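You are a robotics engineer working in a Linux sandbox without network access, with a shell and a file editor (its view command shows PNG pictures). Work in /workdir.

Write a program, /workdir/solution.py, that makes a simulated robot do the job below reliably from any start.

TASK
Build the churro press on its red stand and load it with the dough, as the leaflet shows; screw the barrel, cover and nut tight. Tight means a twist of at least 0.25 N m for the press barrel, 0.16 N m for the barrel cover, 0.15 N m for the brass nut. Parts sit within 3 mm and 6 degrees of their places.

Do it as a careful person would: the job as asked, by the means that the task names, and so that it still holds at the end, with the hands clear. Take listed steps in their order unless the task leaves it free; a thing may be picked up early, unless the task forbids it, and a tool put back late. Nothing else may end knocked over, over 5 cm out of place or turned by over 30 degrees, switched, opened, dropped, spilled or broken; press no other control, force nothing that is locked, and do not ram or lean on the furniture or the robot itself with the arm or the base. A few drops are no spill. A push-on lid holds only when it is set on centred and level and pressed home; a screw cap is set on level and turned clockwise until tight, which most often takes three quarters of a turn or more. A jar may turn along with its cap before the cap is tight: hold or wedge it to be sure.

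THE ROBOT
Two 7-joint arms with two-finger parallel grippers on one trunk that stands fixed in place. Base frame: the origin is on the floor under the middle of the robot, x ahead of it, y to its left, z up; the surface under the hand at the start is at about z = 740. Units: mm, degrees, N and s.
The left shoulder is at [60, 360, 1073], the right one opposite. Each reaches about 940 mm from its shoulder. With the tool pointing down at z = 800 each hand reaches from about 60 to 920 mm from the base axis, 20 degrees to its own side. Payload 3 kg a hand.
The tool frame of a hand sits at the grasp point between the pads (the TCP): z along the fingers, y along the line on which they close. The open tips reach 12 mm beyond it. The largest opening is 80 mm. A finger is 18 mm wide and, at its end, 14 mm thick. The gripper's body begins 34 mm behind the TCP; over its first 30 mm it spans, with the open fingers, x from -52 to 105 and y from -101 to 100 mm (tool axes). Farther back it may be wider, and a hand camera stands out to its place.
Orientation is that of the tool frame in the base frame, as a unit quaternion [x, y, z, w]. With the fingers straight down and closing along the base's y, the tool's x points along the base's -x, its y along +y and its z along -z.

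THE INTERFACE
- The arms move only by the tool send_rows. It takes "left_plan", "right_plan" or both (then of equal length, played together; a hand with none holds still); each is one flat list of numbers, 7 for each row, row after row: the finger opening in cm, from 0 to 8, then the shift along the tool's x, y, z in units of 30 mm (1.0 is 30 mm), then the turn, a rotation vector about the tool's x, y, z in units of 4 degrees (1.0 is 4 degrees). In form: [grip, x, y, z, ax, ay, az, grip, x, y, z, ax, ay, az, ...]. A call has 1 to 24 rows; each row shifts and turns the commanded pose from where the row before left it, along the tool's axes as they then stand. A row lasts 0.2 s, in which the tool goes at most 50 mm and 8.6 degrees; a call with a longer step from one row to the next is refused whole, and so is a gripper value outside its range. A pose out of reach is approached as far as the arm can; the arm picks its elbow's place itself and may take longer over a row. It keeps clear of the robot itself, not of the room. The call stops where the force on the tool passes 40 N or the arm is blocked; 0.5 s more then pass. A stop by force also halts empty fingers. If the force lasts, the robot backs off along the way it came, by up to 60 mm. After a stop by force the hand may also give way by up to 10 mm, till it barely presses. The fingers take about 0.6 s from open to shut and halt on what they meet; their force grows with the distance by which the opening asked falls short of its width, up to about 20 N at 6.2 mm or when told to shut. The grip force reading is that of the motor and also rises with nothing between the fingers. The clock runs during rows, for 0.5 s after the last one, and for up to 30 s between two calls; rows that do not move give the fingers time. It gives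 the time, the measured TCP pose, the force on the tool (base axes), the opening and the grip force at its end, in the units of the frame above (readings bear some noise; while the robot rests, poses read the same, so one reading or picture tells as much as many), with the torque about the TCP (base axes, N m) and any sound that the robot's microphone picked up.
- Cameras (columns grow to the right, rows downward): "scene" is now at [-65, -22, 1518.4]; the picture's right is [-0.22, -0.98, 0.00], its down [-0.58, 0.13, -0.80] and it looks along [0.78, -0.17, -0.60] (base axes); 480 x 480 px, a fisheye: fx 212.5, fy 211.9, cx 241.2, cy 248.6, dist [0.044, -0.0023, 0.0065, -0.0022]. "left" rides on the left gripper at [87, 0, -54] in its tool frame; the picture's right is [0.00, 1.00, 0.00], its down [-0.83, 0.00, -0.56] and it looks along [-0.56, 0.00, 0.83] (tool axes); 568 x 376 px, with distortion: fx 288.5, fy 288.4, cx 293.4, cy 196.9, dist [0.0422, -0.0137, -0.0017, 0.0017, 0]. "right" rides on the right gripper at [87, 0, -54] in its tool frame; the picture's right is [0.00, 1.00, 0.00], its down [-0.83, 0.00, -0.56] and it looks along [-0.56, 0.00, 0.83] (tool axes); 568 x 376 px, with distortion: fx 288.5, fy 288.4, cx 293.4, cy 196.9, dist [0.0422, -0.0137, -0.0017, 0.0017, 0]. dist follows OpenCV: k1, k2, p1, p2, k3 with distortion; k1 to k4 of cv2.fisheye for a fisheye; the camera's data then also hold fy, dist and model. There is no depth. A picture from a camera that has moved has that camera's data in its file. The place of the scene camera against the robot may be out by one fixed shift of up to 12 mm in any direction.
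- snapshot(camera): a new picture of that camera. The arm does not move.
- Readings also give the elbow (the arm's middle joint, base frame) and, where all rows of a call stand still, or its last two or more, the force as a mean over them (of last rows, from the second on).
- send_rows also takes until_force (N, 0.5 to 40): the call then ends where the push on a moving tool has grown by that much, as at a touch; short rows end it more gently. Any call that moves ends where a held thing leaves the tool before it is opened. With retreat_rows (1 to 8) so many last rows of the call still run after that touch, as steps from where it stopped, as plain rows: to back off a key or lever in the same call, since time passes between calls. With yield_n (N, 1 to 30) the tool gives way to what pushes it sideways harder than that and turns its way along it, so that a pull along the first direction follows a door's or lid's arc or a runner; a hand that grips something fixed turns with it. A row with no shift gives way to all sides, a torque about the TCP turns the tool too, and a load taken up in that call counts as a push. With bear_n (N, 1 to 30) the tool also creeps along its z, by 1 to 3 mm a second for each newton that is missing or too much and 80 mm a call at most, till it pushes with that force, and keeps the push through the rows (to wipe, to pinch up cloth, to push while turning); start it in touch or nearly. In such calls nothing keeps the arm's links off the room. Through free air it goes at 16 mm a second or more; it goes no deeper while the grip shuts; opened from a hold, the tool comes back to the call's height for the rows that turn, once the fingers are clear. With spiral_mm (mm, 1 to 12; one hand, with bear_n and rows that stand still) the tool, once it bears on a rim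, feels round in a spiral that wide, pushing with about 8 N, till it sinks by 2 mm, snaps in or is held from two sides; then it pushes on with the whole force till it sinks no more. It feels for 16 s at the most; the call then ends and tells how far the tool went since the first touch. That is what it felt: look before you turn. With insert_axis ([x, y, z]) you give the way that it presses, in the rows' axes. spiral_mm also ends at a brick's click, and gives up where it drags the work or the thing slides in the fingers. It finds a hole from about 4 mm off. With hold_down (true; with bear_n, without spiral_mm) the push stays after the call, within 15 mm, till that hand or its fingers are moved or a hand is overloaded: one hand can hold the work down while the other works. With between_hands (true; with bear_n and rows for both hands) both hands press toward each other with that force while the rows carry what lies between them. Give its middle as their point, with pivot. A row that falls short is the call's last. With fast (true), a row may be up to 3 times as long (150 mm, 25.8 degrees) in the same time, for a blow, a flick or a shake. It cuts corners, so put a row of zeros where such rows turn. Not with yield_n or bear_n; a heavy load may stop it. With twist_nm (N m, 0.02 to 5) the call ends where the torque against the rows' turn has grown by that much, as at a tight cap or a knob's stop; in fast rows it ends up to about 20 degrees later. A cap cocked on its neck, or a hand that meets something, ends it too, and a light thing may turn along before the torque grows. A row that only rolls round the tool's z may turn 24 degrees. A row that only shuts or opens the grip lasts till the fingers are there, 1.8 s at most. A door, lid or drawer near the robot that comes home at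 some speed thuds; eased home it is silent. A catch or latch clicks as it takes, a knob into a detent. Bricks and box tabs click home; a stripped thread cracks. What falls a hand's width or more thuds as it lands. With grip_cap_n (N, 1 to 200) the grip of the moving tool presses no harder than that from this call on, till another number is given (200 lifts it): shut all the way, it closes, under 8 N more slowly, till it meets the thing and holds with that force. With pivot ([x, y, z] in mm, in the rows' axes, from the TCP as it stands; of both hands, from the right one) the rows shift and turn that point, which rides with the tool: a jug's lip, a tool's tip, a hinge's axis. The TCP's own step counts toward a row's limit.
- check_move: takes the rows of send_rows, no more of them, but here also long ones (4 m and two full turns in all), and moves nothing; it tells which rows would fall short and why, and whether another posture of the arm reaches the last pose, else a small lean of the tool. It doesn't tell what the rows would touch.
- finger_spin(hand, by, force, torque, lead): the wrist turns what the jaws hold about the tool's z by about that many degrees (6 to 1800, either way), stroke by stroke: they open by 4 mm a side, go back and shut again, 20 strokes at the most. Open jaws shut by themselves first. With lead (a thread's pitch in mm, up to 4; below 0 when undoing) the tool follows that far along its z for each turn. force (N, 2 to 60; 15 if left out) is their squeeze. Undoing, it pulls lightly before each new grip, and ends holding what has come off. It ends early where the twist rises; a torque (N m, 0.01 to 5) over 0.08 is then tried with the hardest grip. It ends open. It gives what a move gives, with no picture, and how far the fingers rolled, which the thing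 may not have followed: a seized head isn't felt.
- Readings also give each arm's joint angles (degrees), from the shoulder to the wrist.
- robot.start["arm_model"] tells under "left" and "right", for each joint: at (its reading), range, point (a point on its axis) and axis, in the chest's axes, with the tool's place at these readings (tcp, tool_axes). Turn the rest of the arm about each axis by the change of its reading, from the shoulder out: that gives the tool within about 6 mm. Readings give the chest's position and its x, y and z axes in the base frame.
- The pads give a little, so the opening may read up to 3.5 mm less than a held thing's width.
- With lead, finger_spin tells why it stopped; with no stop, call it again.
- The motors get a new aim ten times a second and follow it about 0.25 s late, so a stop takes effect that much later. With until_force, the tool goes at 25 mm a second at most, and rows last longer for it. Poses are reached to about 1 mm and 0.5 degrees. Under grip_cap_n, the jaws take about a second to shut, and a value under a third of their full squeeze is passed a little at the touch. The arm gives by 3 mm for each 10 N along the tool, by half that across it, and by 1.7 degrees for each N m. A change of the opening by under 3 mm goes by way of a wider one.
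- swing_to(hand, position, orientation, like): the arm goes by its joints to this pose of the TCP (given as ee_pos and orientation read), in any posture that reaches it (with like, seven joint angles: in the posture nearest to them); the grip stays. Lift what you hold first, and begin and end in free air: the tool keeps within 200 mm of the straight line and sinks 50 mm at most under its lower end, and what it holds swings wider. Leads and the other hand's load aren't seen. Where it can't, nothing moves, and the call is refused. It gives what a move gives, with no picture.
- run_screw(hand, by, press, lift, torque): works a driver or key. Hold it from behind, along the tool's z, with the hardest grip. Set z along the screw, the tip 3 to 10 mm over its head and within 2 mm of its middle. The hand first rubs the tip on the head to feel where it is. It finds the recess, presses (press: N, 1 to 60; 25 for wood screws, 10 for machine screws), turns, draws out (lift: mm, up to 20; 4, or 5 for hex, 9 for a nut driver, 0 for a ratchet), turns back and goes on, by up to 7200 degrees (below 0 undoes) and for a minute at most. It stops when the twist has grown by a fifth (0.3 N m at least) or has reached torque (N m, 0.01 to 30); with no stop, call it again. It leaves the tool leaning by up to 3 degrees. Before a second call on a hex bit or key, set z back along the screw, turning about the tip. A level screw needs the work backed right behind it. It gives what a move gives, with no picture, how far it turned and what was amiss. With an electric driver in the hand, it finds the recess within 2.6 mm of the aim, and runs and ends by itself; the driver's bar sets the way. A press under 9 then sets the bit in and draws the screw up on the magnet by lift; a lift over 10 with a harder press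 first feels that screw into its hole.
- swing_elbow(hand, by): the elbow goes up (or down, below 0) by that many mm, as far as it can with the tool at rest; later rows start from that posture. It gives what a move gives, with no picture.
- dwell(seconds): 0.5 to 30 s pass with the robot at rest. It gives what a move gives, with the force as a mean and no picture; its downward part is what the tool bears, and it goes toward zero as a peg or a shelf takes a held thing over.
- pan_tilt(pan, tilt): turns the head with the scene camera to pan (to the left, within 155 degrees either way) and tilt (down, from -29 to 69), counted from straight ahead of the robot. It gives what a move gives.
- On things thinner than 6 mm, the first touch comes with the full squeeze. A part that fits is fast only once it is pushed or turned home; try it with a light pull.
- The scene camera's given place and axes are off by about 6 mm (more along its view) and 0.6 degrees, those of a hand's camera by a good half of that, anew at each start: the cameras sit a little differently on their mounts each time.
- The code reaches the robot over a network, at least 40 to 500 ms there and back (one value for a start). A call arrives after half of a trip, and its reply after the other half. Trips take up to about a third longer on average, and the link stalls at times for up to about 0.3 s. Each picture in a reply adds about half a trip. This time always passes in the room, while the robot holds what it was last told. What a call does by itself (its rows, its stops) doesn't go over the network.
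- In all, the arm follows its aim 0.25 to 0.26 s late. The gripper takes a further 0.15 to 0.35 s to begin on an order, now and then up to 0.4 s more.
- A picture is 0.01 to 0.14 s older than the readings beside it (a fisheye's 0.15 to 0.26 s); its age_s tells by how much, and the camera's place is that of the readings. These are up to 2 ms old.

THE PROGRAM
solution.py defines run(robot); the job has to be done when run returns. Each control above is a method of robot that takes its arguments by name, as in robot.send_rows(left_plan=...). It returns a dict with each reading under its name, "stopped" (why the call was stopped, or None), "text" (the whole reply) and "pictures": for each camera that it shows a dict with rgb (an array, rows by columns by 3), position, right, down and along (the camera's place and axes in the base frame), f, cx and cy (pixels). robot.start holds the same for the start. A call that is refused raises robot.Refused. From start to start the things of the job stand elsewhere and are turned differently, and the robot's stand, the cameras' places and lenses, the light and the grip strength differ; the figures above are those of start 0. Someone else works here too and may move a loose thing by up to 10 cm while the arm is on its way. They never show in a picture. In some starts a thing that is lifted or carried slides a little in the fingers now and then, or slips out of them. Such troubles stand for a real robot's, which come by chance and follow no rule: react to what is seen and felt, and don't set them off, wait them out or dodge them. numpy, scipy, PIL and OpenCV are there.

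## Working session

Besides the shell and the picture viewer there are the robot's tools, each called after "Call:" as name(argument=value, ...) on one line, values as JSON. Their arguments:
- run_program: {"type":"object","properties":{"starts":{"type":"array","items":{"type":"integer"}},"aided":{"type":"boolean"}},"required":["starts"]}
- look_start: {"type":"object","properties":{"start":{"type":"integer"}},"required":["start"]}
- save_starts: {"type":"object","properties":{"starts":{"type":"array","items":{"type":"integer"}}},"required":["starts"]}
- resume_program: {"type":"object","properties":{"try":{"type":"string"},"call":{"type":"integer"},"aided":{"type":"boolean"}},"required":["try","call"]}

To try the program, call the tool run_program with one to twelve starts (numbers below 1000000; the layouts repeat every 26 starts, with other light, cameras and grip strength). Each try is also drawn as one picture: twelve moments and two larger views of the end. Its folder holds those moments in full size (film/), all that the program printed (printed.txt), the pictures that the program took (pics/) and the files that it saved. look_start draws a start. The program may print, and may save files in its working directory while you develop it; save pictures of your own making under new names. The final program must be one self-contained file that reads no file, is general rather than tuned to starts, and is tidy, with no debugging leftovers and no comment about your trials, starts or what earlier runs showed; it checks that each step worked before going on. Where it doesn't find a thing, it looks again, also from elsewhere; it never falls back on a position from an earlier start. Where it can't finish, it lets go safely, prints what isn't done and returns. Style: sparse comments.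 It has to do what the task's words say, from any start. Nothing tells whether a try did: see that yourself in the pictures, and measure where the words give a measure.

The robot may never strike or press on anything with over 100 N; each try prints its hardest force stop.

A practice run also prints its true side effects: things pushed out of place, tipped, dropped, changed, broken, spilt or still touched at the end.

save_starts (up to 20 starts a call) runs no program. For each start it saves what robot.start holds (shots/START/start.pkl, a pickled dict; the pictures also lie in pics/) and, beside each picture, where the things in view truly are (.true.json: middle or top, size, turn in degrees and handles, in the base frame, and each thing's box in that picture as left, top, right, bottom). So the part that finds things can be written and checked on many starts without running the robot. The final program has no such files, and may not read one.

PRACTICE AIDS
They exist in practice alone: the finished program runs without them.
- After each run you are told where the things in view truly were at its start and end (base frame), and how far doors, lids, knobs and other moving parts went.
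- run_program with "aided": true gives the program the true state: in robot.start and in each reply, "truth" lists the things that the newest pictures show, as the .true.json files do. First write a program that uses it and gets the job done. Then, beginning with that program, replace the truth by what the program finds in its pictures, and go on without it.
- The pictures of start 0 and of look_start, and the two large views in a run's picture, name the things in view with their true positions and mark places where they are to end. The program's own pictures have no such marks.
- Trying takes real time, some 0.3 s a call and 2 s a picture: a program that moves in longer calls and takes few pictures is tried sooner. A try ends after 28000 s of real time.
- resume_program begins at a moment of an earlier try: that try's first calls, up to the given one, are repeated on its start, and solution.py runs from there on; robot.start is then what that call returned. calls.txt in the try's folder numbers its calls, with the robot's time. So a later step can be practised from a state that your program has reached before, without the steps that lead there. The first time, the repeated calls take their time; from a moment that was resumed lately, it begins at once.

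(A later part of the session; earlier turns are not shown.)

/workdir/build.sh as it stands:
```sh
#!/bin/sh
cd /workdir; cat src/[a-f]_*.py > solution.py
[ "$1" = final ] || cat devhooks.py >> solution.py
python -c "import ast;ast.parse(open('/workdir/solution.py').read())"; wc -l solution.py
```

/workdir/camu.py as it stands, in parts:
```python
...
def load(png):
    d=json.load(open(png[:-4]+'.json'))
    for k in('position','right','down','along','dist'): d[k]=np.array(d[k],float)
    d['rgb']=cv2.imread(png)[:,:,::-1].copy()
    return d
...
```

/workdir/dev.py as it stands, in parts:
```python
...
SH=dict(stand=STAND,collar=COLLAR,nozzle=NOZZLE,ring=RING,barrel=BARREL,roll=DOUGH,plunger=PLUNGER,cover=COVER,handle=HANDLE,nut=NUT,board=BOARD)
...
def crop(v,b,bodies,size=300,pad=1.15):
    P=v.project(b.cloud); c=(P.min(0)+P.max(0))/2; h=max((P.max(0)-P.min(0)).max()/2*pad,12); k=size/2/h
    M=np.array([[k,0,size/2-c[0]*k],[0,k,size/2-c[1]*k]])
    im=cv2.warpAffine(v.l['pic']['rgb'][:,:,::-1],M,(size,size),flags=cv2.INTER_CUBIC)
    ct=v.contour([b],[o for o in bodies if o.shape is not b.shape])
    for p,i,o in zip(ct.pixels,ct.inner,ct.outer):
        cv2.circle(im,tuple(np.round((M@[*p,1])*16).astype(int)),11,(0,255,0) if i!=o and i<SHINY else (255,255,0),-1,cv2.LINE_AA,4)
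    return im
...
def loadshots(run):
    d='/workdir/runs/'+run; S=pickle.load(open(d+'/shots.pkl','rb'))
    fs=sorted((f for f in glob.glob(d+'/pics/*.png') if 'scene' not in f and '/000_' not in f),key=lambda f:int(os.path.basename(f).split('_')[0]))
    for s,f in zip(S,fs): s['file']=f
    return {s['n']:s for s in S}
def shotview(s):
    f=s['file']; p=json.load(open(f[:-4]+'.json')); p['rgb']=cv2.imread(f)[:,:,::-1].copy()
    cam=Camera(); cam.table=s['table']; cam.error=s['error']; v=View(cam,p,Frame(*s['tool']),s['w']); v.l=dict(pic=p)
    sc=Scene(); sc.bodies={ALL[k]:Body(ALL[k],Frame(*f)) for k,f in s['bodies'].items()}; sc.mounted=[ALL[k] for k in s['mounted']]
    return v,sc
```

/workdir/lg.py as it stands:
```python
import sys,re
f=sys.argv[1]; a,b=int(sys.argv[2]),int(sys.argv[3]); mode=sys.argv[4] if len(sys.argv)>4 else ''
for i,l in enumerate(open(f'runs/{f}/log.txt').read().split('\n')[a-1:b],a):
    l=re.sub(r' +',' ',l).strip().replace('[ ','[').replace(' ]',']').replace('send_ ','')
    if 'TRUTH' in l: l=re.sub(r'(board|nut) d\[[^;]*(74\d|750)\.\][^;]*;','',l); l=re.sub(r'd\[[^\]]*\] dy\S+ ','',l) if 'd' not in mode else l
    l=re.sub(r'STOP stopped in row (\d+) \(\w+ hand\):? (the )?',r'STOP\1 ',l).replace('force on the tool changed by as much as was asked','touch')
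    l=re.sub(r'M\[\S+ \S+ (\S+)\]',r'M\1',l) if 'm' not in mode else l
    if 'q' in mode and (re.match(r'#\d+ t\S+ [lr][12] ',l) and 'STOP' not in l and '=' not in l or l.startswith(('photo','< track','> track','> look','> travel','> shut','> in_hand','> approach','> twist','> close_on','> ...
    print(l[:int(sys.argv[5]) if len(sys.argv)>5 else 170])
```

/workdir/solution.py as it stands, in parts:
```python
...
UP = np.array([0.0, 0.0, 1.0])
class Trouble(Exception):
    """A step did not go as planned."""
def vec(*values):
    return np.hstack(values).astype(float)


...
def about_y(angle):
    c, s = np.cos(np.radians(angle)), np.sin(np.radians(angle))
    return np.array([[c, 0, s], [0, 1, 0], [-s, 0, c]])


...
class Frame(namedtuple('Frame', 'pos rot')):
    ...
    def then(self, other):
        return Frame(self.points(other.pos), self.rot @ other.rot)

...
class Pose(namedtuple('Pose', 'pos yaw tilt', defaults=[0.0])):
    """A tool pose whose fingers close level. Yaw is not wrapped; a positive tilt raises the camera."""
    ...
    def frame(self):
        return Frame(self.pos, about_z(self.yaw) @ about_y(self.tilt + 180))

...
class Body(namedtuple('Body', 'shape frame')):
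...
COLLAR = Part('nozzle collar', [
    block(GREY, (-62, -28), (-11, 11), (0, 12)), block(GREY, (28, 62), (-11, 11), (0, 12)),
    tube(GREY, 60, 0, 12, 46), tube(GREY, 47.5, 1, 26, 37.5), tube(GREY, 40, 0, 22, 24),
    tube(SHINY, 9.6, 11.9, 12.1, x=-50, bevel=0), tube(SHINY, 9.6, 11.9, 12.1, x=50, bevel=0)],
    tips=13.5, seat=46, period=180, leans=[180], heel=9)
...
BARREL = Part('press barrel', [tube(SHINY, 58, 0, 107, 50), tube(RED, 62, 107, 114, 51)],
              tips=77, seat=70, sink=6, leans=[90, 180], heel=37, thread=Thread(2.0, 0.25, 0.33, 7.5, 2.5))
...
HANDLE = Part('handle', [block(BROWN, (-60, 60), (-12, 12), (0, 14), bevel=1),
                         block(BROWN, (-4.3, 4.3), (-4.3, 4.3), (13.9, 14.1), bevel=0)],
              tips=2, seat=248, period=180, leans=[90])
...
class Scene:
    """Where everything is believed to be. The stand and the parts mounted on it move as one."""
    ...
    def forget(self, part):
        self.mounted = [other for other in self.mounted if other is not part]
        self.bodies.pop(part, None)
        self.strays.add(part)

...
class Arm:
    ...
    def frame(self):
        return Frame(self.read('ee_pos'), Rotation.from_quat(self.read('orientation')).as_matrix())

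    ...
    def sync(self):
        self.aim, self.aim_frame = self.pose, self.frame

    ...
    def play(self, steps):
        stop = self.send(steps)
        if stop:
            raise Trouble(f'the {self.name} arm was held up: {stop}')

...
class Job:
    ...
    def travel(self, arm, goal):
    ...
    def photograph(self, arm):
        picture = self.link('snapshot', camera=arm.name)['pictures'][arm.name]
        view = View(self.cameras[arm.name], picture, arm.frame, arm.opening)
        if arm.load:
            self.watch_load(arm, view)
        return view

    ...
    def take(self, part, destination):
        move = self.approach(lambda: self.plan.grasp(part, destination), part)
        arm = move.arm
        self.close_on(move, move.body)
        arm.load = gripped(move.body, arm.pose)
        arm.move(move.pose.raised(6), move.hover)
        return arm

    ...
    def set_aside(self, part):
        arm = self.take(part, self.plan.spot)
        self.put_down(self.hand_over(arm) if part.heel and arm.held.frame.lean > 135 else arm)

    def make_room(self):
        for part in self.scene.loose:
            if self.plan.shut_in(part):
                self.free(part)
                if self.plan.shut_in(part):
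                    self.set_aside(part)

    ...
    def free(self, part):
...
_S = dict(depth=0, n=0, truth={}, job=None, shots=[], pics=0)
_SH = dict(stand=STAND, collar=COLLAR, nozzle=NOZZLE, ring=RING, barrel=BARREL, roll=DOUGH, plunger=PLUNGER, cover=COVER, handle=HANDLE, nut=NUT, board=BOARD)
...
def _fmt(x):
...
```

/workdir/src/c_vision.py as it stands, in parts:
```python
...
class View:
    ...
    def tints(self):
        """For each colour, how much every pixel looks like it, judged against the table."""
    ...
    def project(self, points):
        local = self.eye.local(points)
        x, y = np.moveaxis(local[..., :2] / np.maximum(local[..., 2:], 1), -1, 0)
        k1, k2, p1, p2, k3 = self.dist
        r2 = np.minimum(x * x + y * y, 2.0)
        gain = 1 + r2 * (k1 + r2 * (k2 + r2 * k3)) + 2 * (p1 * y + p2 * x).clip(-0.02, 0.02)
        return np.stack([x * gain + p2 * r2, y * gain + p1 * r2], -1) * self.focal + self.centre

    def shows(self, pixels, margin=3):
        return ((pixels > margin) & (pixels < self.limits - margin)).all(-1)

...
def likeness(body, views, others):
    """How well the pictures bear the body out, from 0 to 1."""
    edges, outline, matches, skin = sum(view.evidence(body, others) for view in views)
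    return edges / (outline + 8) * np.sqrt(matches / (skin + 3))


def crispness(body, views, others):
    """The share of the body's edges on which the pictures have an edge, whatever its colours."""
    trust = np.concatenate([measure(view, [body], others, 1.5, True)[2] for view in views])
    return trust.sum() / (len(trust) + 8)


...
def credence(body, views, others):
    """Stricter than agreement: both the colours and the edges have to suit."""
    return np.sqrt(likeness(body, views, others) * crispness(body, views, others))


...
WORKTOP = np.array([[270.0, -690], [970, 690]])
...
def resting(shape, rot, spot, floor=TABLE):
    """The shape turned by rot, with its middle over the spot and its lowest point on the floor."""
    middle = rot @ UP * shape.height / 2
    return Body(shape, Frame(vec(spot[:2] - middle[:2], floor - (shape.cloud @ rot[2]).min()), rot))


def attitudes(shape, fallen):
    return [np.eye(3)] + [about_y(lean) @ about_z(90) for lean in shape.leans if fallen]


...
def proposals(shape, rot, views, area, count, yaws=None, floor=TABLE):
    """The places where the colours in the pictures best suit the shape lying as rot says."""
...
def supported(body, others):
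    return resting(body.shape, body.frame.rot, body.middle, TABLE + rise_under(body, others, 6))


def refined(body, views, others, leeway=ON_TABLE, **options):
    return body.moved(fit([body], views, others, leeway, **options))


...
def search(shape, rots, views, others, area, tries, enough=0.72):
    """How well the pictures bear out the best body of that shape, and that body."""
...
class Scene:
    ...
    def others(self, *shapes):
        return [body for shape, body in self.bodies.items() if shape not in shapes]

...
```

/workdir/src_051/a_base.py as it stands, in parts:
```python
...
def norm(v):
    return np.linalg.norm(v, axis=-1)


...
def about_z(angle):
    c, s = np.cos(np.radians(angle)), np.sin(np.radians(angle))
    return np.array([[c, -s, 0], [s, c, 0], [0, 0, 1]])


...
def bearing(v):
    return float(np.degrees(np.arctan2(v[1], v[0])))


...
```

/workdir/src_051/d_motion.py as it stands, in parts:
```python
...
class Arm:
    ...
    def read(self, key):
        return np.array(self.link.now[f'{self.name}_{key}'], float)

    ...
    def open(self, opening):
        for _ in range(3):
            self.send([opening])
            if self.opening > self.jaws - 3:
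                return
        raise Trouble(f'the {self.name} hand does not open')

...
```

```bash
cd /workdir && n=$(grep -n '> mount nozzle collar' runs/053_start215/log.txt | head -1 | cut -d: -f1); python lg.py 053_start215 $n $((n+75)) 'd' 150; cat > tw.py <<'EOF'
import sys,re
L=open(f'runs/{sys.argv[1]}/log.txt').read().split('\n')
i=[k for k,l in enumerate(L) if '> screw brass nut' in l and 'least' in l][0]
out=''
for l in L[i:]:
    m=re.match(r'\s*#\d+ t\S+ send_ [lr](\d+) \(\[\s*(\S+)\s+(\S+)\s+(\S+?)\s*\] y(\S+) t\S+ F\[\s*(\S+)\s+(\S+)\s+(\S+?)\s*\] M\[\S+ \S+ (\S+)\] w(\S+)',l)
    if m: out+=(' %.0f:%s'%(float(m[5]),m[9][1:] if m[9][0]=='0' else m[9]) if m[1]=='1' else '\n [%s rows y%s z%s Fz%s M%s w%s%s]'%(m[1],m[5],m[4],m[8],m[9],m[10],' STOP' if 'STOP' in l else ''))
    elif re.search(r'[<>] (screw|turn_handle)',l): out+='\n'+l.strip()
print(out)
EOF
python tw.py 052_start215; python tw.py 053_start215
```

```text
> mount nozzle collar
> make_room
> examine nozzle collar
> look_around [644.5 14.9 832.]
> photographs left [([644.5 14.9 832.] y69.4 t0.0) ([644.5 14.9 832.] y-30.6 t0.0) ([644.5 14.9 832.] y-130.6 t0.0)]
> travel left ([644.5 14.9 832.] y69.4 t0.0)
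#73 t287.7 l7 ([646.3 13.3 830.9] y69.4 t-0.0) F[1.1 -0.2 0.2] M0.04 w80.1
#74 t288.7 swing l ([644.7 14.9 831.8] y69.3 t-0.0) F[0.4 0.1 0.6] M-0.02 w80.1 j [27. 40. 4. 96. -4. 44. 102.]
photo #75 left j [27. 40. 4. 96. -4. 44. 102.]
> travel left ([644.5 14.9 832.] y-30.6 t0.0)
#76 t293.1 l17 ([644.5 14.9 831.6] y-30.3 t0.1) F[0.8 1.3 1.4] M0.00 w80.1
#77 t294.5 swing l ([644.6 14.6 831.6] y-30.9 t0.1) F[0.5 0.9 0.3] M-0.01 w80.1 j [26. 40. 6. 96. -5. 44. 3.]
photo #78 left j [26. 40. 6. 96. -5. 44. 3.]
> travel left ([644.5 14.9 832.] y-130.6 t0.0)
#79 t298.9 l17 ([645.2 13.8 832.3] y-130.5 t0.2) F[0. 0. -0.1] M0.01 w80.1
#80 t300.3 swing l ([644.6 14.9 832.2] y-130.5 t-0.2) F[0.3 0.1 -0.7] M0.02 w80.1 j [27. 40. 4. 96. -4. 44. -98.]
photo #81 left j [27. 40. 4. 96. -4. 44. -98.]
> examine nozzle collar []
> free nozzle collar
> set_aside nozzle collar
> take nozzle collar
> approach nozzle collar
> travel left ([644.5 14.9 820.] y-111.0 t0.0)
#82 t306.4 l6 ([645.3 14.6 820.5] y-111.1 t-0.2) F[0.6 -0.7 -0.6] M0.00 w80.1
> look left nozzle collar
photo #83 left j [30. 42. 1. 96. -1. 43. -80.]
> track nozzle collar
> find nozzle collar [] [[408. -221.7]
[881.1 251.4]]
< find True
< track True
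TRUTH plunger d[1. -2.2 -0.2] dy0 T[768. -203. 808.] y179 t0; handle d[0.1 -2.1 0.1] dy-0 T[474. -384. 747.] y126 t0; 
< approach Move(-0.1 left ([645.9 15.4 781.5] y-111.2 t0.0) o71 None)
> close_on Move(-0.1 left ([645.9 15.4 781.5] y-111.2 t0.0) o71 None) <nozzle collar [645.9 15.4 769.] y54 l0.0>
#84 t308.6 l1 ([646.4 14.6 817.5] y-111.1 t-0.2) F[0.1 0.1 -0.2] M-0.02 w71.0
#85 t310.9 l8 ([646.8 15.1 781.8] y-111.1 t-0.2) F[0. -1.1 -0.2] M-0.02 w71.0 until_force=7
> shut left <nozzle collar [645.9 15.4 769.] y54 l0.0>
#86 t312.7 l1 ([646.4 15.3 781.6] y-111.2 t-0.2) F[-0.4 0.9 -0.3] M0.01 w46.8
#87 t314.4 l5 ([646.1 15. 816.7] y-111.2 t-0.2) F[0.7 -0.4 -2.1] M-0.02 w46.8
< take left
> put_down left
> approach None
> travel left ([410.1 -199.9 800.6] y-120.0 t-0.2)
#88 t318.8 l18 ([411.2 -200.3 801.5] y-119.9 t-0.1) F[0.3 -0.7 0.1] M0.01 w46.8
#89 t319.8 swing l ([409.8 -199.4 800.8] y-119.9 t-0.2) F[-0.5 0.3 -1.] M-0.01 w46.8 j [48. 41. 10. 101. -11. 39. -55.]
> look left None
photo #90 left j [48. 41. 10. 101. -11. 39. -55.]
> shifted_load <nozzle collar [409.8 -199.5 788.2] y45 l0.1>
TRUTH plunger d[1. -2.2 -0.2] dy0 T[768. -203. 808.] y179 t0; handle d[0.1 -2.1 0.1] dy-0 T[474. -384. 747.] y126 t0; 
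< approach Move(-0.1 left ([410.1 -199.9 765.6] y-120.0 t-0.2) o69 None)
#91 t321.4 l1 ([409.9 -199.4 800.9] y-119.9 t-0.2) F[-0.3 -0.3 -1.5] M-0.01 w46.8
#92 t325.0 l14 ([410.8 -200.3 765.4] y-119.9 t-0.1) F[0.4 0. -0.1] M0.03 w46.8 until_force=4 STOP14 touch; the commanded pose now l
#93 t326.2 l2 ([410.7 -200.4 765.4] y-119.9 t-0.1) F[-0.2 0.1 -0.9] M-0.01 w46.8 until_force=4 STOP2 touch; the commanded pose now li
> let_go left 69.5 796
#94 t327.5 l1 ([410.8 -200.5 765.4] y-119.9 t-0.1) F[-0.5 0.2 -0.4] M0.00 w69.2
#95 t329.2 l5 ([410.4 -200.3 796.2] y-119.9 t-0.4) F[0.2 0.2 0.3] M-0.01 w69.2
> examine nozzle collar
> look_around [410.7 -200.5 816.]
> photographs left [([410.7 -200.5 816.] y42.0 t0.0) ([410.7 -200.5 816.] y-58.0 t0.0) ([410.7 -200.5 816.] y-158.0 t0.0)]
> travel left ([410.7 -200.5 816.] y42.0 t0.0)
#96 t334.7 l24 ([410.8 -199.1 816.] y41.8 t0.4) F[-0.1 0.9 0.5] M0.01 w80.1
#97 t336.2 swing l ([410.3 -200.7 816.1] y41.9 t0.1) F[0.4 0.3 0.5] M-0.03 w80.1 j [58. 39. 0. 101. 0. 40. 100.]
photo #98 left j [58. 39. 0. 101. 0. 40. 100.]
> travel left ([410.7 -200.5 816.] y-58.0 t0.0)
#99 t340.4 l16 ([411. -200. 816.1] y-57.9 t0.1) F[-0.8 -0.1 0.1] M0.00 w80.1
photo #100 left j [41. 41. 18. 100. -19. 42. 11.]
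> travel left ([410.7 -200.5 816.] y-158.0 t0.0)
#101 t344.5 l16 ([410.4 -201.3 815.4] y-157.9 t-0.1) F[0.1 0. 0.2] M0.00 w80.1
#102 t346.0 swing l ([410.9 -201.1 816.5] y-158.1 t-0.2) F[-0.3 0.6 -0.3] M0.00 w80.1 j [42. 41. 17. 100. -17. 41. -90.]
photo #103 left j [42. 41. 17. 100. -17. 41. -90.]
> examine nozzle collar []
> take nozzle collar
> approach nozzle collar
> travel left ([411.7 -200.7 800.5] y-14.3 t0.0)
#104 t351.9 l22 ([410.5 -199.9 801.2] y-14.4 t0.2) F[0. -0.2 1.2] M-0.01 w71.0
#105 t353.3 swing l ([411.6 -201. 800.4] y-14.5 t0.0) F[0.1 -0.1 0.2] M-0.01 w71.0 j [50. 42. 9. 100. -10. 39. 50.]

> screw brass nut 2.49e+03 least=20
 [24 rows y173.1 z1079.1 Fz1.2 M0.00 w37.9]
 [9 rows y219.9 z1048.2 Fz0. M-0.02 w37.9] 220:.01
 [7 rows y219.9 z1018.6 Fz-0.2 M0.00 w37.9] 220:.01
 [18 rows y138.2 z1018.5 Fz0.9 M0.00 w25.2 STOP] 138:.03 136:.09 134:.14 131:.11 128:.17 126:.07 124:.14 121:.13 119:.16 116:.17 114:.13 111:.17 109:.13 106:.21 104:.22 101:.19 99:.17 96:.16 94:.09 91:.17 88:.14 86:.13 84:.11 81:.11 79:.09 76:.11 73:.11 71:.06 68:.10 66:.08 64:.13 61:.21 59:.17 56:.16 54:.15 51:.19 49:.12 46:.14 44:.11 41:.17 38:.17 36:.18 34:.20 31:.21 29:.21 26:.18 24:.18 21:.14 19:.16 16:.11 14:.14 11:.14 9:.14 6:.08 3:.04 1:.08
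 [6 rows y-6.9 z1018.9 Fz0.3 M-0.02 w24.9 STOP] -7:-0.06 -9:.13 -11:.19 -14:.14 -16:.15 -19:.13 -22:.15 -24:.16 -26:.11 -29:.19 -31:.22 -34:.16 -36:.19 -39:.16 -42:.14 -44:.17 -46:.20 -49:.14 -51:.10 -54:.09 -57:.08
 [17 rows y220.2 z1018.9 Fz-0.6 M-0.03 w38.3] 220:.00
 [18 rows y207.8 z1018. Fz0.1 M-0.07 w24.7 STOP] 208:-0.04 206:.12 204:.15 201:.19 198:.15 196:.18 194:.14 191:.16 188:.13 186:.22 184:.22 181:.20 179:.24 176:.25 174:.26
< screw [right True]
> screw brass nut 90 least=20
 [7 rows y220.2 z1019.2 Fz0.6 M0.03 w37.9] 220:-0.04
 [18 rows y219.2 z1019.2 Fz-0.7 M0.11 w24.9 STOP] 219:.14 217:.18 214:.18 212:.16 209:.18 207:.17 204:.16 202:.12 199:.09 196:.02 194:.09 191:.06 189:.15 187:.14 184:.17 182:.21 179:.21 177:.14 174:.20 172:.08 169:.16 167:.19 164:.15 162:.22 159:.20 157:.17 154:.13 152:.16 149:.15 146:.05 144:.12 141:.06 139:.08 136:.13 134:.20 132:.16 129:.16 126:.20 124:.16 122:.13 119:.15 117:.05 114:.15 112:.16 109:.16 107:.16 104:.15 102:.17 99:.21 97:.18 94:.16 92:.15 89:.06 86:.06 84:.06
 [11 rows y79.1 z1019.6 Fz0.5 M-0.02 w24.6 STOP] 79:.02 77:.19 75:.22 72:.15 69:.13 67:.18 64:.14 62:.21 60:.16 57:.13 54:.14 52:.22 49:.17 47:.12 44:.16 42:.09 39:.11 37:.07 34:.05 32:.16 30:.16 27:.18 24:.16 22:.21 20:.18 17:.18 14:.12 12:.10 10:.21 7:.17 4:.18 2:.19 -1:.19 -3:.15 -6:.22 -8:.13 -11:.11 -13:.08 -16:.07 -18:.00
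 [5 rows y-26.1 z1020.5 Fz-0.7 M-0.01 w24.6 STOP] -26:-0.02 -28:.13 -31:.16 -33:.16 -36:.17 -38:.14 -41:.10 -43:.16 -46:.23 -48:.19 -51:.23 -53:.12 -56:.09
< screw [right False] -56:-0.02
 [5 rows y-56.1 z1059.9 Fz-0.7 M0.01 w38.3]
 [15 rows y0.2 z1101.4 Fz0.1 M-0.03 w38.3] -129:-0.01
 [5 rows y-129.0 z1043. Fz0.8 M0.02 w47.8]
> turn_handle 52.8 2.5 -129:-0.01
 [2 rows y-128.9 z1059.1 Fz-0.1 M-0.02 w60.5]
 [24 rows y-9.2 z1076.1 Fz0.2 M-0.01 w38.4]
 [11 rows y58.0 z1044.8 Fz0.7 M0.00 w38.4] 60:-0.01 60:.05
 [7 rows y59.9 z1019.4 Fz0.4 M-0.02 w38.4] 60:.02 60:.00
 [5 rows y59.9 z1059.9 Fz0.1 M0.01 w37.9] 60:.01
 [2 rows y59.9 z1065.3 Fz-0.5 M0.00 w50.6]
 [14 rows y0.1 z1101.2 Fz-0.4 M0.03 w50.6]

> screw brass nut 2.49e+03 least=20
 [19 rows y120.0 z1045.8 Fz-0.2 M0.01 w37.8] 120:.00
 [7 rows y119.9 z1020.1 Fz-0.2 M-0.02 w37.8] 120:-0.01
 [11 rows y34.6 z1019.4 Fz0.3 M0.04 w24.5 STOP] 35:.03 32:.12 30:.11 27:.09 25:.13 23:.13 20:.14 17:.11 15:.10 12:.12 10:.14 8:.11 5:.16 2:.17 -0:.16 -2:.12 -5:.15 -8:.18 -10:.18 -13:.08 -15:.15 -18:.07
 [11 rows y120.1 z1019.7 Fz-0.5 M-0.01 w38.8] 120:.04
 [11 rows y116.1 z1018.7 Fz0.5 M-0.05 w24.8 STOP] 116:.01 114:.21 111:.17 109:.20 106:.11 104:.18 101:.17 99:.17 97:.19 94:.14 92:.20 89:.15 87:.16 84:.18 81:.19 79:.24 76:.24
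< screw [right True]
> screw brass nut 90 least=20
 [6 rows y120.0 z1018.2 Fz-0.3 M0.05 w38.2] 120:.02
 [11 rows y119.2 z1018.4 Fz-1.1 M0.08 w25.2 STOP] 119:.09 117:.13 114:.12 112:.17 109:.15 107:.14 104:.12 102:.12 99:.04 97:.10 94:.01 92:.10 89:.19 86:.10 84:.12 82:.14 79:.19 77:.18 74:.10 72:.11 69:.13 67:.16 64:.18 62:.15 59:.16 57:.17 54:.13 52:.10 49:.17 47:.08 44:.08 42:.03
 [6 rows y30.3 z1019.2 Fz-0.6 M-0.11 w24.6 STOP] 30:-0.06 28:.18 26:.13 23:.07 21:.12 18:.17 16:.21 13:.17 11:.20 8:.18 6:.20 3:.12 1:.12 -2:.16 -4:.09 -7:.09 -9:.13 -12:.03 -14:.12 -17:.12
< screw [right False] -17:.02
 [5 rows y-17.0 z1060.3 Fz-0.2 M0.02 w37.7]
 [15 rows y0.5 z1101.3 Fz-0.6 M-0.03 w37.7] -127:.03
 [5 rows y-127.4 z1047.2 Fz0.4 M-0.01 w48.0]
> turn_handle 52.9 2.5 -127:-0.03
 [2 rows y-127.2 z1062.3 Fz-0.1 M0.03 w60.9]
 [24 rows y-7.8 z1079.2 Fz-0.3 M-0.01 w38.9]
 [11 rows y59.3 z1047.9 Fz-0.5 M0.00 w38.9] 60:-0.01
 [7 rows y59.8 z1019. Fz-0.8 M0.03 w38.9] 60:-0.02 60:.03
 [5 rows y59.8 z1059.9 Fz-0.7 M-0.04 w37.8] 60:-0.01
 [2 rows y59.8 z1064.9 Fz0.4 M-0.04 w50.7]
 [14 rows y-0.1 z1099.5 Fz-0.3 M0.00 w50.7]
```

```bash
cd /workdir && cat > tw2.py <<'EOF'
import sys,re,glob,numpy as np
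rows=[]
for f in sorted(glob.glob('runs/04[5-9]*/log.txt')+glob.glob('runs/05*/log.txt')):
    L=open(f).read().split('\n')
    I=[k for k,l in enumerate(L) if '> screw brass nut' in l and 'least' in l]
    if not I: continue
    tw=[];inw=False;tilt=None;side=[]
    for l in L[I[0]+1:]:
        if '< screw' in l: break
        if '> wind_up' in l: inw=True
        if '< wind_up' in l: inw=False
        m=re.match(r'\s*#\d+ t\S+ send_ ([lr])1 \(\[\s*(\S+)\s+(\S+)\s+(\S+?)\s*\] y(\S+) t(\S+)\) F\[\s*(\S+)\s+(\S+)\s+(\S+?)\s*\] M\[\S+ \S+ (\S+)\] w(\S+)',l)
        if m and inw: tw.append(float(m[10])); tilt=float(m[6]); z=float(m[4]); side.append(np.hypot(float(m[7]),float(m[8]))); arm=m[1]
    if tw: rows.append((len(tw),f[5:-8],arm,round(np.mean(tw),3),tilt,z,round(np.mean(side),1)))
rows.sort()
print([r[0] for r in rows])
for r in rows[-14:]+rows[:8]: print(*r)
EOF
python tw2.py; cat exp_tw.py | head -60; grep -o 'up to about [0-9]* N' -r shots/*/pics/*.json | head -3; python - <<'EOF'
import pickle
s=pickle.load(open('/workdir/shots/3/start.pkl','rb')); print(s.keys()); print(s['text'][:1500])
EOF
```

```text
[24, 25, 25, 26, 26, 26, 27, 27, 27, 28, 29, 29, 29, 29, 29, 29, 30, 30, 31, 32, 32, 33, 33, 33, 33, 34, 34, 34, 34, 34, 34, 35, 36, 36, 36, 37, 37, 37, 40, 40, 41, 41, 49, 89]
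34 048_start97 r 0.161 -15.0 1021.3 1.4
35 046_start91 r 0.153 0.2 1018.8 0.8
36 045_start68 r 0.163 0.0 1018.7 0.7
36 048_start101 l 0.165 0.1 1018.9 1.0
36 048_start102 l 0.169 -0.3 1019.5 1.7
37 045_start64 r 0.154 0.3 1018.3 1.0
37 049_start114 r 0.148 -0.1 1018.6 1.0
37 053_start215 r 0.152 -0.1 1018.7 2.0
40 046_start93 r 0.155 0.2 1018.7 1.9
40 048_start104 r 0.158 -0.0 1017.8 1.1
41 045_start62 r 0.149 -0.2 1018.8 1.3
41 049_start112 r 0.155 0.4 1018.0 2.4
49 049_start105 l 0.144 -0.1 1019.3 0.8
89 052_start215 r 0.15 0.0 1018.3 1.4
24 049_start115 r 0.159 0.1 1018.1 1.5
25 045_start14 r 0.152 0.0 1019.1 1.3
25 045_start60 r 0.159 0.2 1018.9 2.4
26 045_start54 r 0.157 0.3 1018.8 2.8
26 045_start66 r 0.155 -0.1 1018.6 0.6
26 048_start108 r 0.157 -0.0 1019.0 1.7
27 045_start5 l 0.15 0.1 1018.1 0.8
27 049_start111 r 0.148 0.1 1018.5 1.6


_screw = Job.screw


def _more_screw(self, part, most, least=30):
    arm, tight = _screw(self, part, most, least)
    if tight and part is NUT and least == 20:
        move = self.plan.screwing(part, least=least)
        for k in range(22):
            if arm.aim.yaw < move.end_yaw + 12:
                self.regrip(move, part)
                arm.move(arm.aim.raised(-2))
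            m = []
            for _ in range(6):
                arm.play([arm.aim._replace(yaw=arm.aim.yaw - 2.5)])
                m.append(arm.read('wrist_torque')[2])
            r = self.link('snapshot', camera=arm.name)
            t = {t['name'].split()[-1]: t['yaw'] for t in r.get('truth') or []}
            print('%.0f:%.2f/%s' % (arm.aim.yaw, np.mean(m), t.get('nut')), end=' ')
        print()
    return arm, tight


Job.screw = _more_screw
dict_keys(['stopped', 'text', 'time', 'left_ee_pos', 'left_orientation', 'left_force', 'left_wrist_torque', 'left_opening', 'left_grip_force', 'left_joint angles', 'left_elbow', 'right_ee_pos', 'right_orientation', 'right_force', 'right_wrist_torque', 'right_opening', 'right_grip_force', 'right_joint angles', 'right_elbow', 'chest position', 'chest axes', 'head pan, tilt', 'pictures', 'arm_model'])
time: 0.0
left_ee_pos: [654.7, 226.5, 1075.1]
left_orientation: [0.0, 1.0, 0.0, 0.0]
left_force: [0.9, -0.4, -0.1]
left_wrist_torque: [0.0, -0.01, 0.0]
left_opening: 79.8
left_grip_force: 0.1
left_joint angles: [7.3, 10.5, 5.7, 104.4, -1.1, 65.1, 13.4]
left_elbow: [198.0, 333.6, 1369.2]
right_ee_pos: [481.5, -212.9, 1088.1]
right_orientation: [0.0, 1.0, 0.0, 0.0]
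right_force: [0.3, 0.6, 0.0]
right_wrist_torque: [0.01, 0.01, 0.01]
right_opening: 80.0
right_grip_force: 0.2
right_joint angles: [10.2, -18.4, 8.4, 135.7, 3.0, 62.6, 16.8]
right_elbow: [38.9, -351.3, 1398.6]
chest position: [0.1, 0.1, 1073.0]
chest axes: [[1.0, 0.0004, 0.0], [-0.0004, 1.0, 0.0], [0.0, 0.0, 1.0]]
head pan, tilt: [-3.6, 50.9]
```

```bash
cd /workdir && cat > exp_sab2.py <<'EOF'


_mount = Job.mount
_done = {}


def _true(part):
    return [(x['centre'], x['tilt']) for x in _S['seen'] if _SH.get(x['name'].split()[-1]) is part]


def _sab_mount(self, part):
    scene = self.scene
    if part in (COLLAR, BARREL) and part not in _done:
        _done[part] = 1
        self.make_room()
        self.free(part)
        b = scene.bodies[part]
        scene.bodies[part] = Body(part, b.frame.then(Frame(UP * part.height, about_y(180))))
        real = Scene.track, Job.watch_load, Job.shut
        Scene.track, Job.watch_load, Job.shut = (lambda *a: True), (lambda *a: None), (lambda s, arm, b: arm.play([0]))
        try:
            self.set_aside(part)
        finally:
            Scene.track, Job.watch_load, Job.shut = real
        print('SABOTAGE', _fmt(scene.bodies[part]), _true(part))
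        scene.forget(part)
        raise Trouble('sabotage')
    if part is HANDLE and _done.get(part, 0) < 4 and scene.bodies[part].frame.lean < 45:
        _done[part] = _done.get(part, 0) + 1
        self.free(part)
        arm = self.take(part, self.plan.spot)
        self.travel(arm, Pose(vec(480, arm.side * 330, 950), 0.0))
        self.link('send_rows', **{arm.name + '_plan': [0, 0, 0, 0, arm.side * 2.0, 0, 0] * 10})
        d = arm.frame.rot.T @ vec(0, 0, -20.5) / 30
        self.link('send_rows', **{arm.name + '_plan': [0, *map(float, d), 0, 0, 0] * 5}, until_force=6)
        self.link('send_rows', **{arm.name + '_plan': [8, 0, 0, 0, 0, 0, 0] + [8, 0, 0, -1.5, 0, 0, 0] + [8, *map(float, -d), 0, 0, 0] * 5 + [8, 0, 0, 0, -arm.side * 2.0, 0, 0] * 10})
        arm.load, arm.jaws = None, 80.0
        arm.sync()
        self.photograph(arm)
        print('SABOTAGE handle', _true(part))
        scene.forget(part)
        raise Trouble('sabotage')
    if part is HANDLE:
        _done[part] = 9
    return _mount(self, part)


Job.mount = _sab_mount
Job.tighten_nut = Job.turn_handle = lambda *a: None
EOF
./build.sh && cat exp_sab2.py >> solution.py
```

```text
2211 solution.py
```

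Call:
run_program(starts=[208,213,216,218], aided=true)

```text
start 208: the program ran to its end; ended at 1911 s after 1159 calls; force stops 0; side effects: none; picture: runs/054_start208/film.png
truly, at the start (base frame, mm): press stand middle [740.0, -176.0, 772.0], turned 143.0 degrees; nozzle collar middle [586.0, -191.0, 753.0], turned 84.0 degrees; star nozzle middle [666.0, -11.0, 747.0], turned -59.0 degrees; sealing ring middle [334.0, 160.0, 743.0], turned 57.0 degrees; dough roll middle [477.0, 207.0, 769.0], turned 79.0 degrees; press plunger middle [780.0, -17.0, 808.0], turned 139.0 degrees; wooden handle middle [665.0, -430.0, 747.0], turned -21.0 degrees; press barrel middle [581.0, 455.0, 797.0], turned -177.0 degrees; barrel cover middle [542.0, 74.0, 752.0], turned -20.0 degrees; brass nut middle [498.0, -150.0, 750.0], turned -156.0 degrees; dough board middle [660.0, 220.0, 746.0], turned -90.0 degrees
truly, at the end (base frame, mm): press stand middle [740.0, -176.0, 772.0], turned 143.0 degrees; nozzle collar middle [740.0, -175.0, 799.0], turned 143.0 degrees; star nozzle middle [741.0, -175.0, 815.0], turned -58.0 degrees; sealing ring middle [741.0, -175.0, 801.0], turned 57.0 degrees; dough roll middle [477.0, 207.0, 769.0], turned 79.0 degrees; press plunger middle [780.0, -17.0, 808.0], turned 139.0 degrees; wooden handle middle [665.0, -430.0, 747.0], turned -21.0 degrees; press barrel middle [450.0, -41.0, 797.0], turned 147.0 degrees; barrel cover middle [542.0, 74.0, 752.0], turned -20.0 degrees; brass nut middle [498.0, -150.0, 750.0], turned -156.0 degrees
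SABOTAGE <nozzle collar [389.8 -40.4 753. ] y135 l0.0> [([390.0, -40.0, 788.0], 180)]
nozzle collar: sabotage
SABOTAGE <press barrel [449.9 -40.3 797. ] y154 l0.0> [([450.0, -40.0, 832.0], 179)]
press barrel: sabotage
press barrel: not found: press barrel
press barrel: not found: press barrel
press barrel: not found: press barrel
press barrel: not found: press barrel
press barrel: not found: press barrel
press barrel: not found: press barrel
press barrel: not found: press barrel
press barrel: not found: press barrel
press barrel: not found: press barrel
gave up on this step: press barrel. Not done: press barrel, dough, plunger, barrel cover, handle, brass nut
t=1911 calls=1159 cpu=234

start 213: the program ran to its end; ended at 2844 s after 1468 calls; force stops 0; side effects: none; picture: runs/054_start213/film.png
truly, at the start (base frame, mm): press stand middle [752.0, 11.0, 772.0], turned -114.0 degrees; nozzle collar middle [563.0, 102.0, 753.0], turned -50.0 degrees; star nozzle middle [405.0, 120.0, 747.0], turned 24.0 degrees; sealing ring middle [678.0, 478.0, 743.0], turned 143.0 degrees; dough roll middle [478.0, 444.0, 769.0], turned 53.0 degrees; press plunger middle [771.0, -138.0, 808.0], turned 116.0 degrees; wooden handle middle [714.0, -285.0, 747.0], turned -59.0 degrees; press barrel middle [546.0, 293.0, 797.0], turned 64.0 degrees; barrel cover middle [512.0, -142.0, 752.0], turned 33.0 degrees; brass nut middle [656.0, -380.0, 750.0], turned 11.0 degrees; dough board middle [660.0, 320.0, 746.0], turned -90.0 degrees
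truly, at the end (base frame, mm): press stand middle [752.0, 11.0, 772.0], turned -114.0 degrees; nozzle collar middle [751.0, 11.0, 799.0], turned -114.0 degrees; sealing ring middle [750.0, 11.0, 801.0], turned 153.0 degrees; dough roll middle [478.0, 444.0, 769.0], turned 53.0 degrees; press plunger middle [771.0, -138.0, 808.0], turned 116.0 degrees; wooden handle middle [714.0, -285.0, 747.0], turned -59.0 degrees; press barrel middle [628.0, 280.0, 781.0], turned 142.0 degrees; barrel cover middle [512.0, -142.0, 752.0], turned 33.0 degrees; brass nut middle [656.0, -380.0, 750.0], turned 11.0 degrees
SABOTAGE <nozzle collar [370.3 -40.9 753. ] y45 l0.0> [([370.0, -41.0, 787.0], 180)]
nozzle collar: sabotage
nozzle collar: the nozzle collar slipped out of the fingers
nozzle collar: the nozzle collar has shifted in the fingers
nozzle collar: the nozzle collar slipped out of the fingers
nozzle collar: the nozzle collar has shifted in the fingers
nozzle collar: the nozzle collar has shifted in the fingers
sealing ring: the sealing ring slipped out of the fingers
press barrel: the press barrel slipped out of the fingers
press barrel: not found: press barrel
press barrel: not found: press barrel
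press barrel: not found: press barrel
press barrel: not found: press barrel
press barrel: not found: press barrel
press barrel: not found: press barrel
press barrel: not found: press barrel
press barrel: not found: press barrel
press barrel: not found: press barrel
gave up on this step: press barrel. Not done: press barrel, dough, plunger, barrel cover, handle, brass nut
t=2844 calls=1468 cpu=273

start 216: the program ran to its end; ended at 2377 s after 1288 calls; force stops 0; side effects: none; picture: runs/054_start216/film.png
truly, at the start (base frame, mm): press stand middle [722.0, 1.0, 772.0], turned 55.0 degrees; nozzle collar middle [580.0, 239.0, 753.0], turned -88.0 degrees; star nozzle middle [670.0, 161.0, 747.0], turned 86.0 degrees; sealing ring middle [483.0, 427.0, 743.0], turned 26.0 degrees; dough roll middle [601.0, 361.0, 769.0], turned -107.0 degrees; press plunger middle [869.0, -191.0, 808.0], turned 12.0 degrees; wooden handle middle [574.0, -286.0, 747.0], turned -87.0 degrees; press barrel middle [499.0, -6.0, 797.0], turned -118.0 degrees; barrel cover middle [481.0, 133.0, 752.0], turned 42.0 degrees; brass nut middle [694.0, -185.0, 750.0], turned 83.0 degrees; dough board middle [710.0, 320.0, 746.0], turned -90.0 degrees
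truly, at the end (base frame, mm): 
SABOTAGE <nozzle collar [ 410.  -220.2  753. ] y105 l0.0> [([410.0, -220.0, 788.0], 180)]
nozzle collar: sabotage
SABOTAGE <press barrel [ 469.8 -100.4  797. ] y180 l0.0> [([469.0, -100.0, 832.0], 180)]
press barrel: sabotage
press barrel: not found: press barrel
press barrel: not found: press barrel
press barrel: not found: press barrel
press barrel: not found: press barrel
press barrel: not found: press barrel
press barrel: not found: press barrel
press barrel: not found: press barrel
press barrel: not found: press barrel
press barrel: not found: press barrel
gave up on this step: press barrel. Not done: press barrel, dough, plunger, barrel cover, handle, brass nut
t=2377 calls=1288 cpu=237

start 218: the program ran to its end; ended at 2390 s after 1258 calls; force stops 0; side effects: none; picture: runs/054_start218/film.png
truly, at the start (base frame, mm): press stand middle [746.0, -28.0, 772.0], turned 38.0 degrees; nozzle collar middle [555.0, 168.0, 753.0], turned -90.0 degrees; star nozzle middle [478.0, 80.0, 747.0], turned 52.0 degrees; sealing ring middle [664.0, 389.0, 743.0], turned 3.0 degrees; dough roll middle [473.0, 253.0, 769.0], turned -94.0 degrees; press plunger middle [489.0, -76.0, 808.0], turned 69.0 degrees; wooden handle middle [611.0, -343.0, 747.0], turned -77.0 degrees; press barrel middle [646.0, 130.0, 797.0], turned 100.0 degrees; barrel cover middle [598.0, 44.0, 752.0], turned 92.0 degrees; brass nut middle [704.0, -171.0, 750.0], turned 102.0 degrees; dough board middle [660.0, 270.0, 746.0], turned -90.0 degrees
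truly, at the end (base frame, mm): 
SABOTAGE <nozzle collar [370.3  60.1 753. ] y30 l0.0> [([372.0, 60.0, 788.0], 177)]
nozzle collar: sabotage
nozzle collar: the nozzle collar is not where it was
SABOTAGE <press barrel [390.2  79.8 797. ] y-155 l0.0> [([390.0, 80.0, 831.0], 180)]
press barrel: sabotage
press barrel: not found: press barrel
press barrel: not found: press barrel
press barrel: not found: press barrel
press barrel: not found: press barrel
press barrel: not found: press barrel
press barrel: not found: press barrel
press barrel: not found: press barrel
press barrel: not found: press barrel
press barrel: not found: press barrel
gave up on this step: press barrel. Not done: press barrel, dough, plunger, barrel cover, handle, brass nut
t=2390 calls=1258 cpu=269
```

```bash
cd /workdir && export OMP_NUM_THREADS=1 OPENBLAS_NUM_THREADS=1 && for r in 208 213; do grep -n 'sabotage\|slipped\|shifted in' runs/054_start$r/log.txt | grep -v '^[0-9]*:  ' | head -20; n=$(grep -n '> recover press barrel' runs/054_start$r/log.txt | head -1 | cut -d: -f1); tail -n +$n runs/054_start$r/log.txt | grep 'photo #' | head -14 | awk '{printf "%s%s ",$2,substr($3,1,1)}'; echo; done; python - <<'EOF'
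from dev import *
for r in 208,213,216,218:
    S=loadshots('054_start%d'%r); last=None
    for n,s in S.items():
        for t in s['truth']:
            if t['name']=='press barrel' and (t['centre'],t['tilt'])!=last: last=(t['centre'],t['tilt']); print(r,n,last,t['yaw'])
EOF
```

```text
129:! step sabotage
443:! step sabotage
#204l #207l #209l #212l #216r #219r #221r #223r #225r #227r #230r #234l #237l #239l 
146:! step sabotage
237: ! mount the nozzle collar slipped out of the fingers
238:! step the nozzle collar slipped out of the fingers
356: ! mount the nozzle collar has shifted in the fingers
357:! step the nozzle collar has shifted in the fingers
414: ! mount the nozzle collar slipped out of the fingers
415:! step the nozzle collar slipped out of the fingers
514: ! mount the nozzle collar has shifted in the fingers
515:! step the nozzle collar has shifted in the fingers
584: ! mount the nozzle collar has shifted in the fingers
585:! step the nozzle collar has shifted in the fingers
744: ! mount the sealing ring slipped out of the fingers
745:! step the sealing ring slipped out of the fingers
886: ! set_aside the press barrel slipped out of the fingers
887:! step the press barrel slipped out of the fingers
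#407l #410l #413l #416l #420r #423r #426r #429r #432r #435r #438r #442l #445l #448l 
208 4 ([581.0, 455.0, 797.0], 0) -177.0
208 182 ([560.0, -32.0, 999.0], 90) -6.0
208 193 ([450.0, -40.0, 832.0], 179) 147.0
208 204 ([450.0, -41.0, 797.0], 180) 147.0
213 5 ([546.0, 293.0, 797.0], 0) 64.0
213 407 ([628.0, 280.0, 781.0], 88) 142.0
216 4 ([499.0, -6.0, 797.0], 0) -118.0
216 204 ([560.0, 32.0, 1001.0], 90) 180.0
216 215 ([469.0, -100.0, 832.0], 180) 118.0
218 4 ([646.0, 130.0, 797.0], 0) 100.0
218 268 ([560.0, 32.0, 1000.0], 90) 0.0
218 278 ([390.0, 80.0, 831.0], 180) -70.0
```

```bash
cd /workdir && export OMP_NUM_THREADS=1 OPENBLAS_NUM_THREADS=1 && cat > t_lost.py <<'EOF'
from dev import *
run,n0,sh=sys.argv[1],int(sys.argv[2]),SH[sys.argv[3]]
S=loadshots(run); ns=[n for n in S if n>=n0][:int(sys.argv[4]) if len(sys.argv)>4 else 8]
V=[shotview(S[n])[0] for n in ns]; sc=shotview(S[ns[-1]])[1]; others=sc.others(sh)
T=[t for n in ns for t in S[n]['truth'] if SH.get(t['name'].split()[-1]) is sh][0]; c=np.array(T['centre']); print(c,T['tilt'],T['yaw'])
best=(0,None)
for rot in attitudes(sh,True):
    print('rot',Frame(0,rot).lean,[(round(float(s),2),int(norm((b.middle-c)[:2]))) for s,b in proposals(sh,rot,V,WORKTOP,15)])
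    t=time.time(); m,b=search(sh,[rot],V,others,WORKTOP,6); print('   search',m,b and (b.middle-c,b.frame.lean,bearing(b.frame.rot[:,2])),time.time()-t)
    for yaw in range(0,360,30) if Frame(0,rot).lean%180 or sh.period else [0]:
        b=supported(resting(sh,about_z(yaw)@rot,c),others); b=refined(b,V,others); best=max(best,(credence(b,V,others),b),key=lambda e:e[0])
b=best[1]; print('true fit',best[0],b.middle-c,b.frame.lean,bearing(b.frame.rot[:,2]),likeness(b,V,others),crispness(b,V,others))
ims=[np.vstack([crop(v,b,others,300,1.3),cv2.resize(cv2.cvtColor(np.uint8(v.tints[sh.colour]*255),8),(300,200))]) for v in V if v.shows(v.project(c))][:4]
cv2.imwrite('view.png',np.hstack(ims))
EOF
python t_lost.py 054_start208 204 barrel 3; cp view.png v1.png;  python t_lost.py 054_start208 234 barrel; python t_lost.py 054_start213 407 barrel; python -c "
import cv2,numpy as np
a,b=cv2.imread('v1.png'),cv2.imread('view.png'); w=max(a.shape[1],b.shape[1])
cv2.imwrite('view.png',np.vstack([np.pad(x,((0,0),(0,w-x.shape[1]),(0,0))) for x in (a,b)]))"
```

```text
[450. -41. 797.] 180 147.0
rot 0.0 [(0.31, 246), (0.3, 234), (0.27, 287), (0.25, 268), (0.23, 395), (0.22, 341), (0.21, 390), (0.18, 202), (0.18, 163), (0.17, 375), (0.16, 302), (0.15, 231), (0.15, 170), (0.14, 211), (0.12, 331)]
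   search 0.20290850728077933 (array([263.72, -78.96,  16.  ]), 2.561320938754782e-06, -123.62494115083894) 0.38767266273498535
rot 90.0 [(0.65, 233), (0.64, 287), (0.62, 212), (0.61, 322), (0.6, 469), (0.6, 469), (0.6, 468), (0.6, 253), (0.58, 452), (0.57, 309), (0.56, 263), (0.53, 271), (0.53, 366), (0.52, 389), (0.52, 394)]
   search 0.27126998467437724 (array([ 284.7 , -125.05,  -10.  ]), 90.0000381280578, 53.27657362170291) 0.5328330993652344
rot 180.0 [(0.38, 279), (0.34, 148), (0.3, 299), (0.29, 375), (0.29, 328), (0.28, 497), (0.28, 305), (0.23, 266), (0.21, 491), (0.19, 313), (0.19, 344), (0.18, 474), (0.18, 458), (0.18, 268), (0.16, 540)]
   search 0.22040565325990316 (array([ 296.59, -101.22,   16.  ]), 179.99997102196153, -108.10808821260879) 0.3698899745941162
true fit 0.1326028961322232 [0.07 0.75 0.  ] 179.99993987711676 -128.6245820193666 0.018660858197598804 0.9422679212532545
[450. -41. 797.] 180 147.0
rot 0.0 [(0.31, 409), (0.25, 398), (0.23, 454), (0.17, 372), (0.17, 246), (0.17, 429), (0.16, 358), (0.16, 386), (0.15, 549), (0.15, 232), (0.13, 253), (0.13, 369), (0.13, 265), (0.12, 419), (0.12, 243)]
   search 0.22970894845055106 (array([ 366.67, -144.83,   16.  ]), 6.502146373618258e-06, 38.300955602463105) 0.9220294952392578
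rot 90.0 [(0.69, 445), (0.64, 524), (0.63, 532), (0.57, 404), (0.48, 484), (0.48, 495), (0.42, 262), (0.4, 256), (0.4, 315), (0.39, 93), (0.39, 299), (0.38, 195), (0.38, 350), (0.38, 177), (0.37, 265)]
   search 0.15408967086040423 (array([ 349.6 , -189.38,  -10.  ]), 89.99999031164529, 24.010069396123868) 1.1575109958648682
rot 180.0 [(0.37, 268), (0.36, 282), (0.32, 298), (0.31, 363), (0.31, 148), (0.28, 504), (0.28, 373), (0.28, 314), (0.26, 493), (0.22, 465), (0.2, 325), (0.17, 319), (0.15, 540), (0.15, 477), (0.15, 550)]
   search 0.19516476198539745 (array([ 300.43, -178.31,   16.  ]), 179.99999361094308, 155.64817493177642) 1.059804916381836
true fit 0.13060993189869693 [0.18 0.85 0.  ] 179.99989638690826 124.30816094297177 0.019095529761088335 0.8933480518222602
[628. 280. 781.] 88 142.0
rot 0.0 [(0.39, 398), (0.37, 411), (0.21, 425), (0.21, 390), (0.17, 325), (0.17, 204), (0.16, 242), (0.16, 292), (0.15, 157), (0.15, 190), (0.15, 129), (0.14, 284), (0.14, 139), (0.14, 492), (0.14, 306)]
   search 0.19523984329181385 (array([ 198.04, -347.97,   16.  ]), 4.7536104815230715e-06, 147.6664251558001) 1.0475521087646484
rot 90.0 [(0.72, 424), (0.65, 490), (0.65, 443), (0.64, 472), (0.63, 408), (0.62, 456), (0.54, 444), (0.52, 441), (0.46, 316), (0.43, 290), (0.42, 351), (0.42, 260), (0.4, 193), (0.39, 212), (0.39, 415)]
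   search 0.18349243527836548 (array([ 175.27, -377.76,  -10.  ]), 89.99999036085065, -5.234974577272011) 1.415815830230713
rot 180.0 [(0.44, 310), (0.38, 243), (0.32, 350), (0.3, 462), (0.28, 479), (0.27, 438), (0.25, 492), (0.22, 436), (0.22, 279), (0.22, 434), (0.2, 394), (0.18, 484), (0.17, 513), (0.16, 308), (0.12, 380)]
   search 0.24134673746721705 (array([ 130.51, -325.38,   32.  ]), 179.99997053553054, -64.39166674564719) 1.1298108100891113
true fit 0.6728684109750922 [-1.52 -0.37  2.  ] 89.99983992685269 55.27956602750584 0.6092687700359634 0.7431070173864663
```

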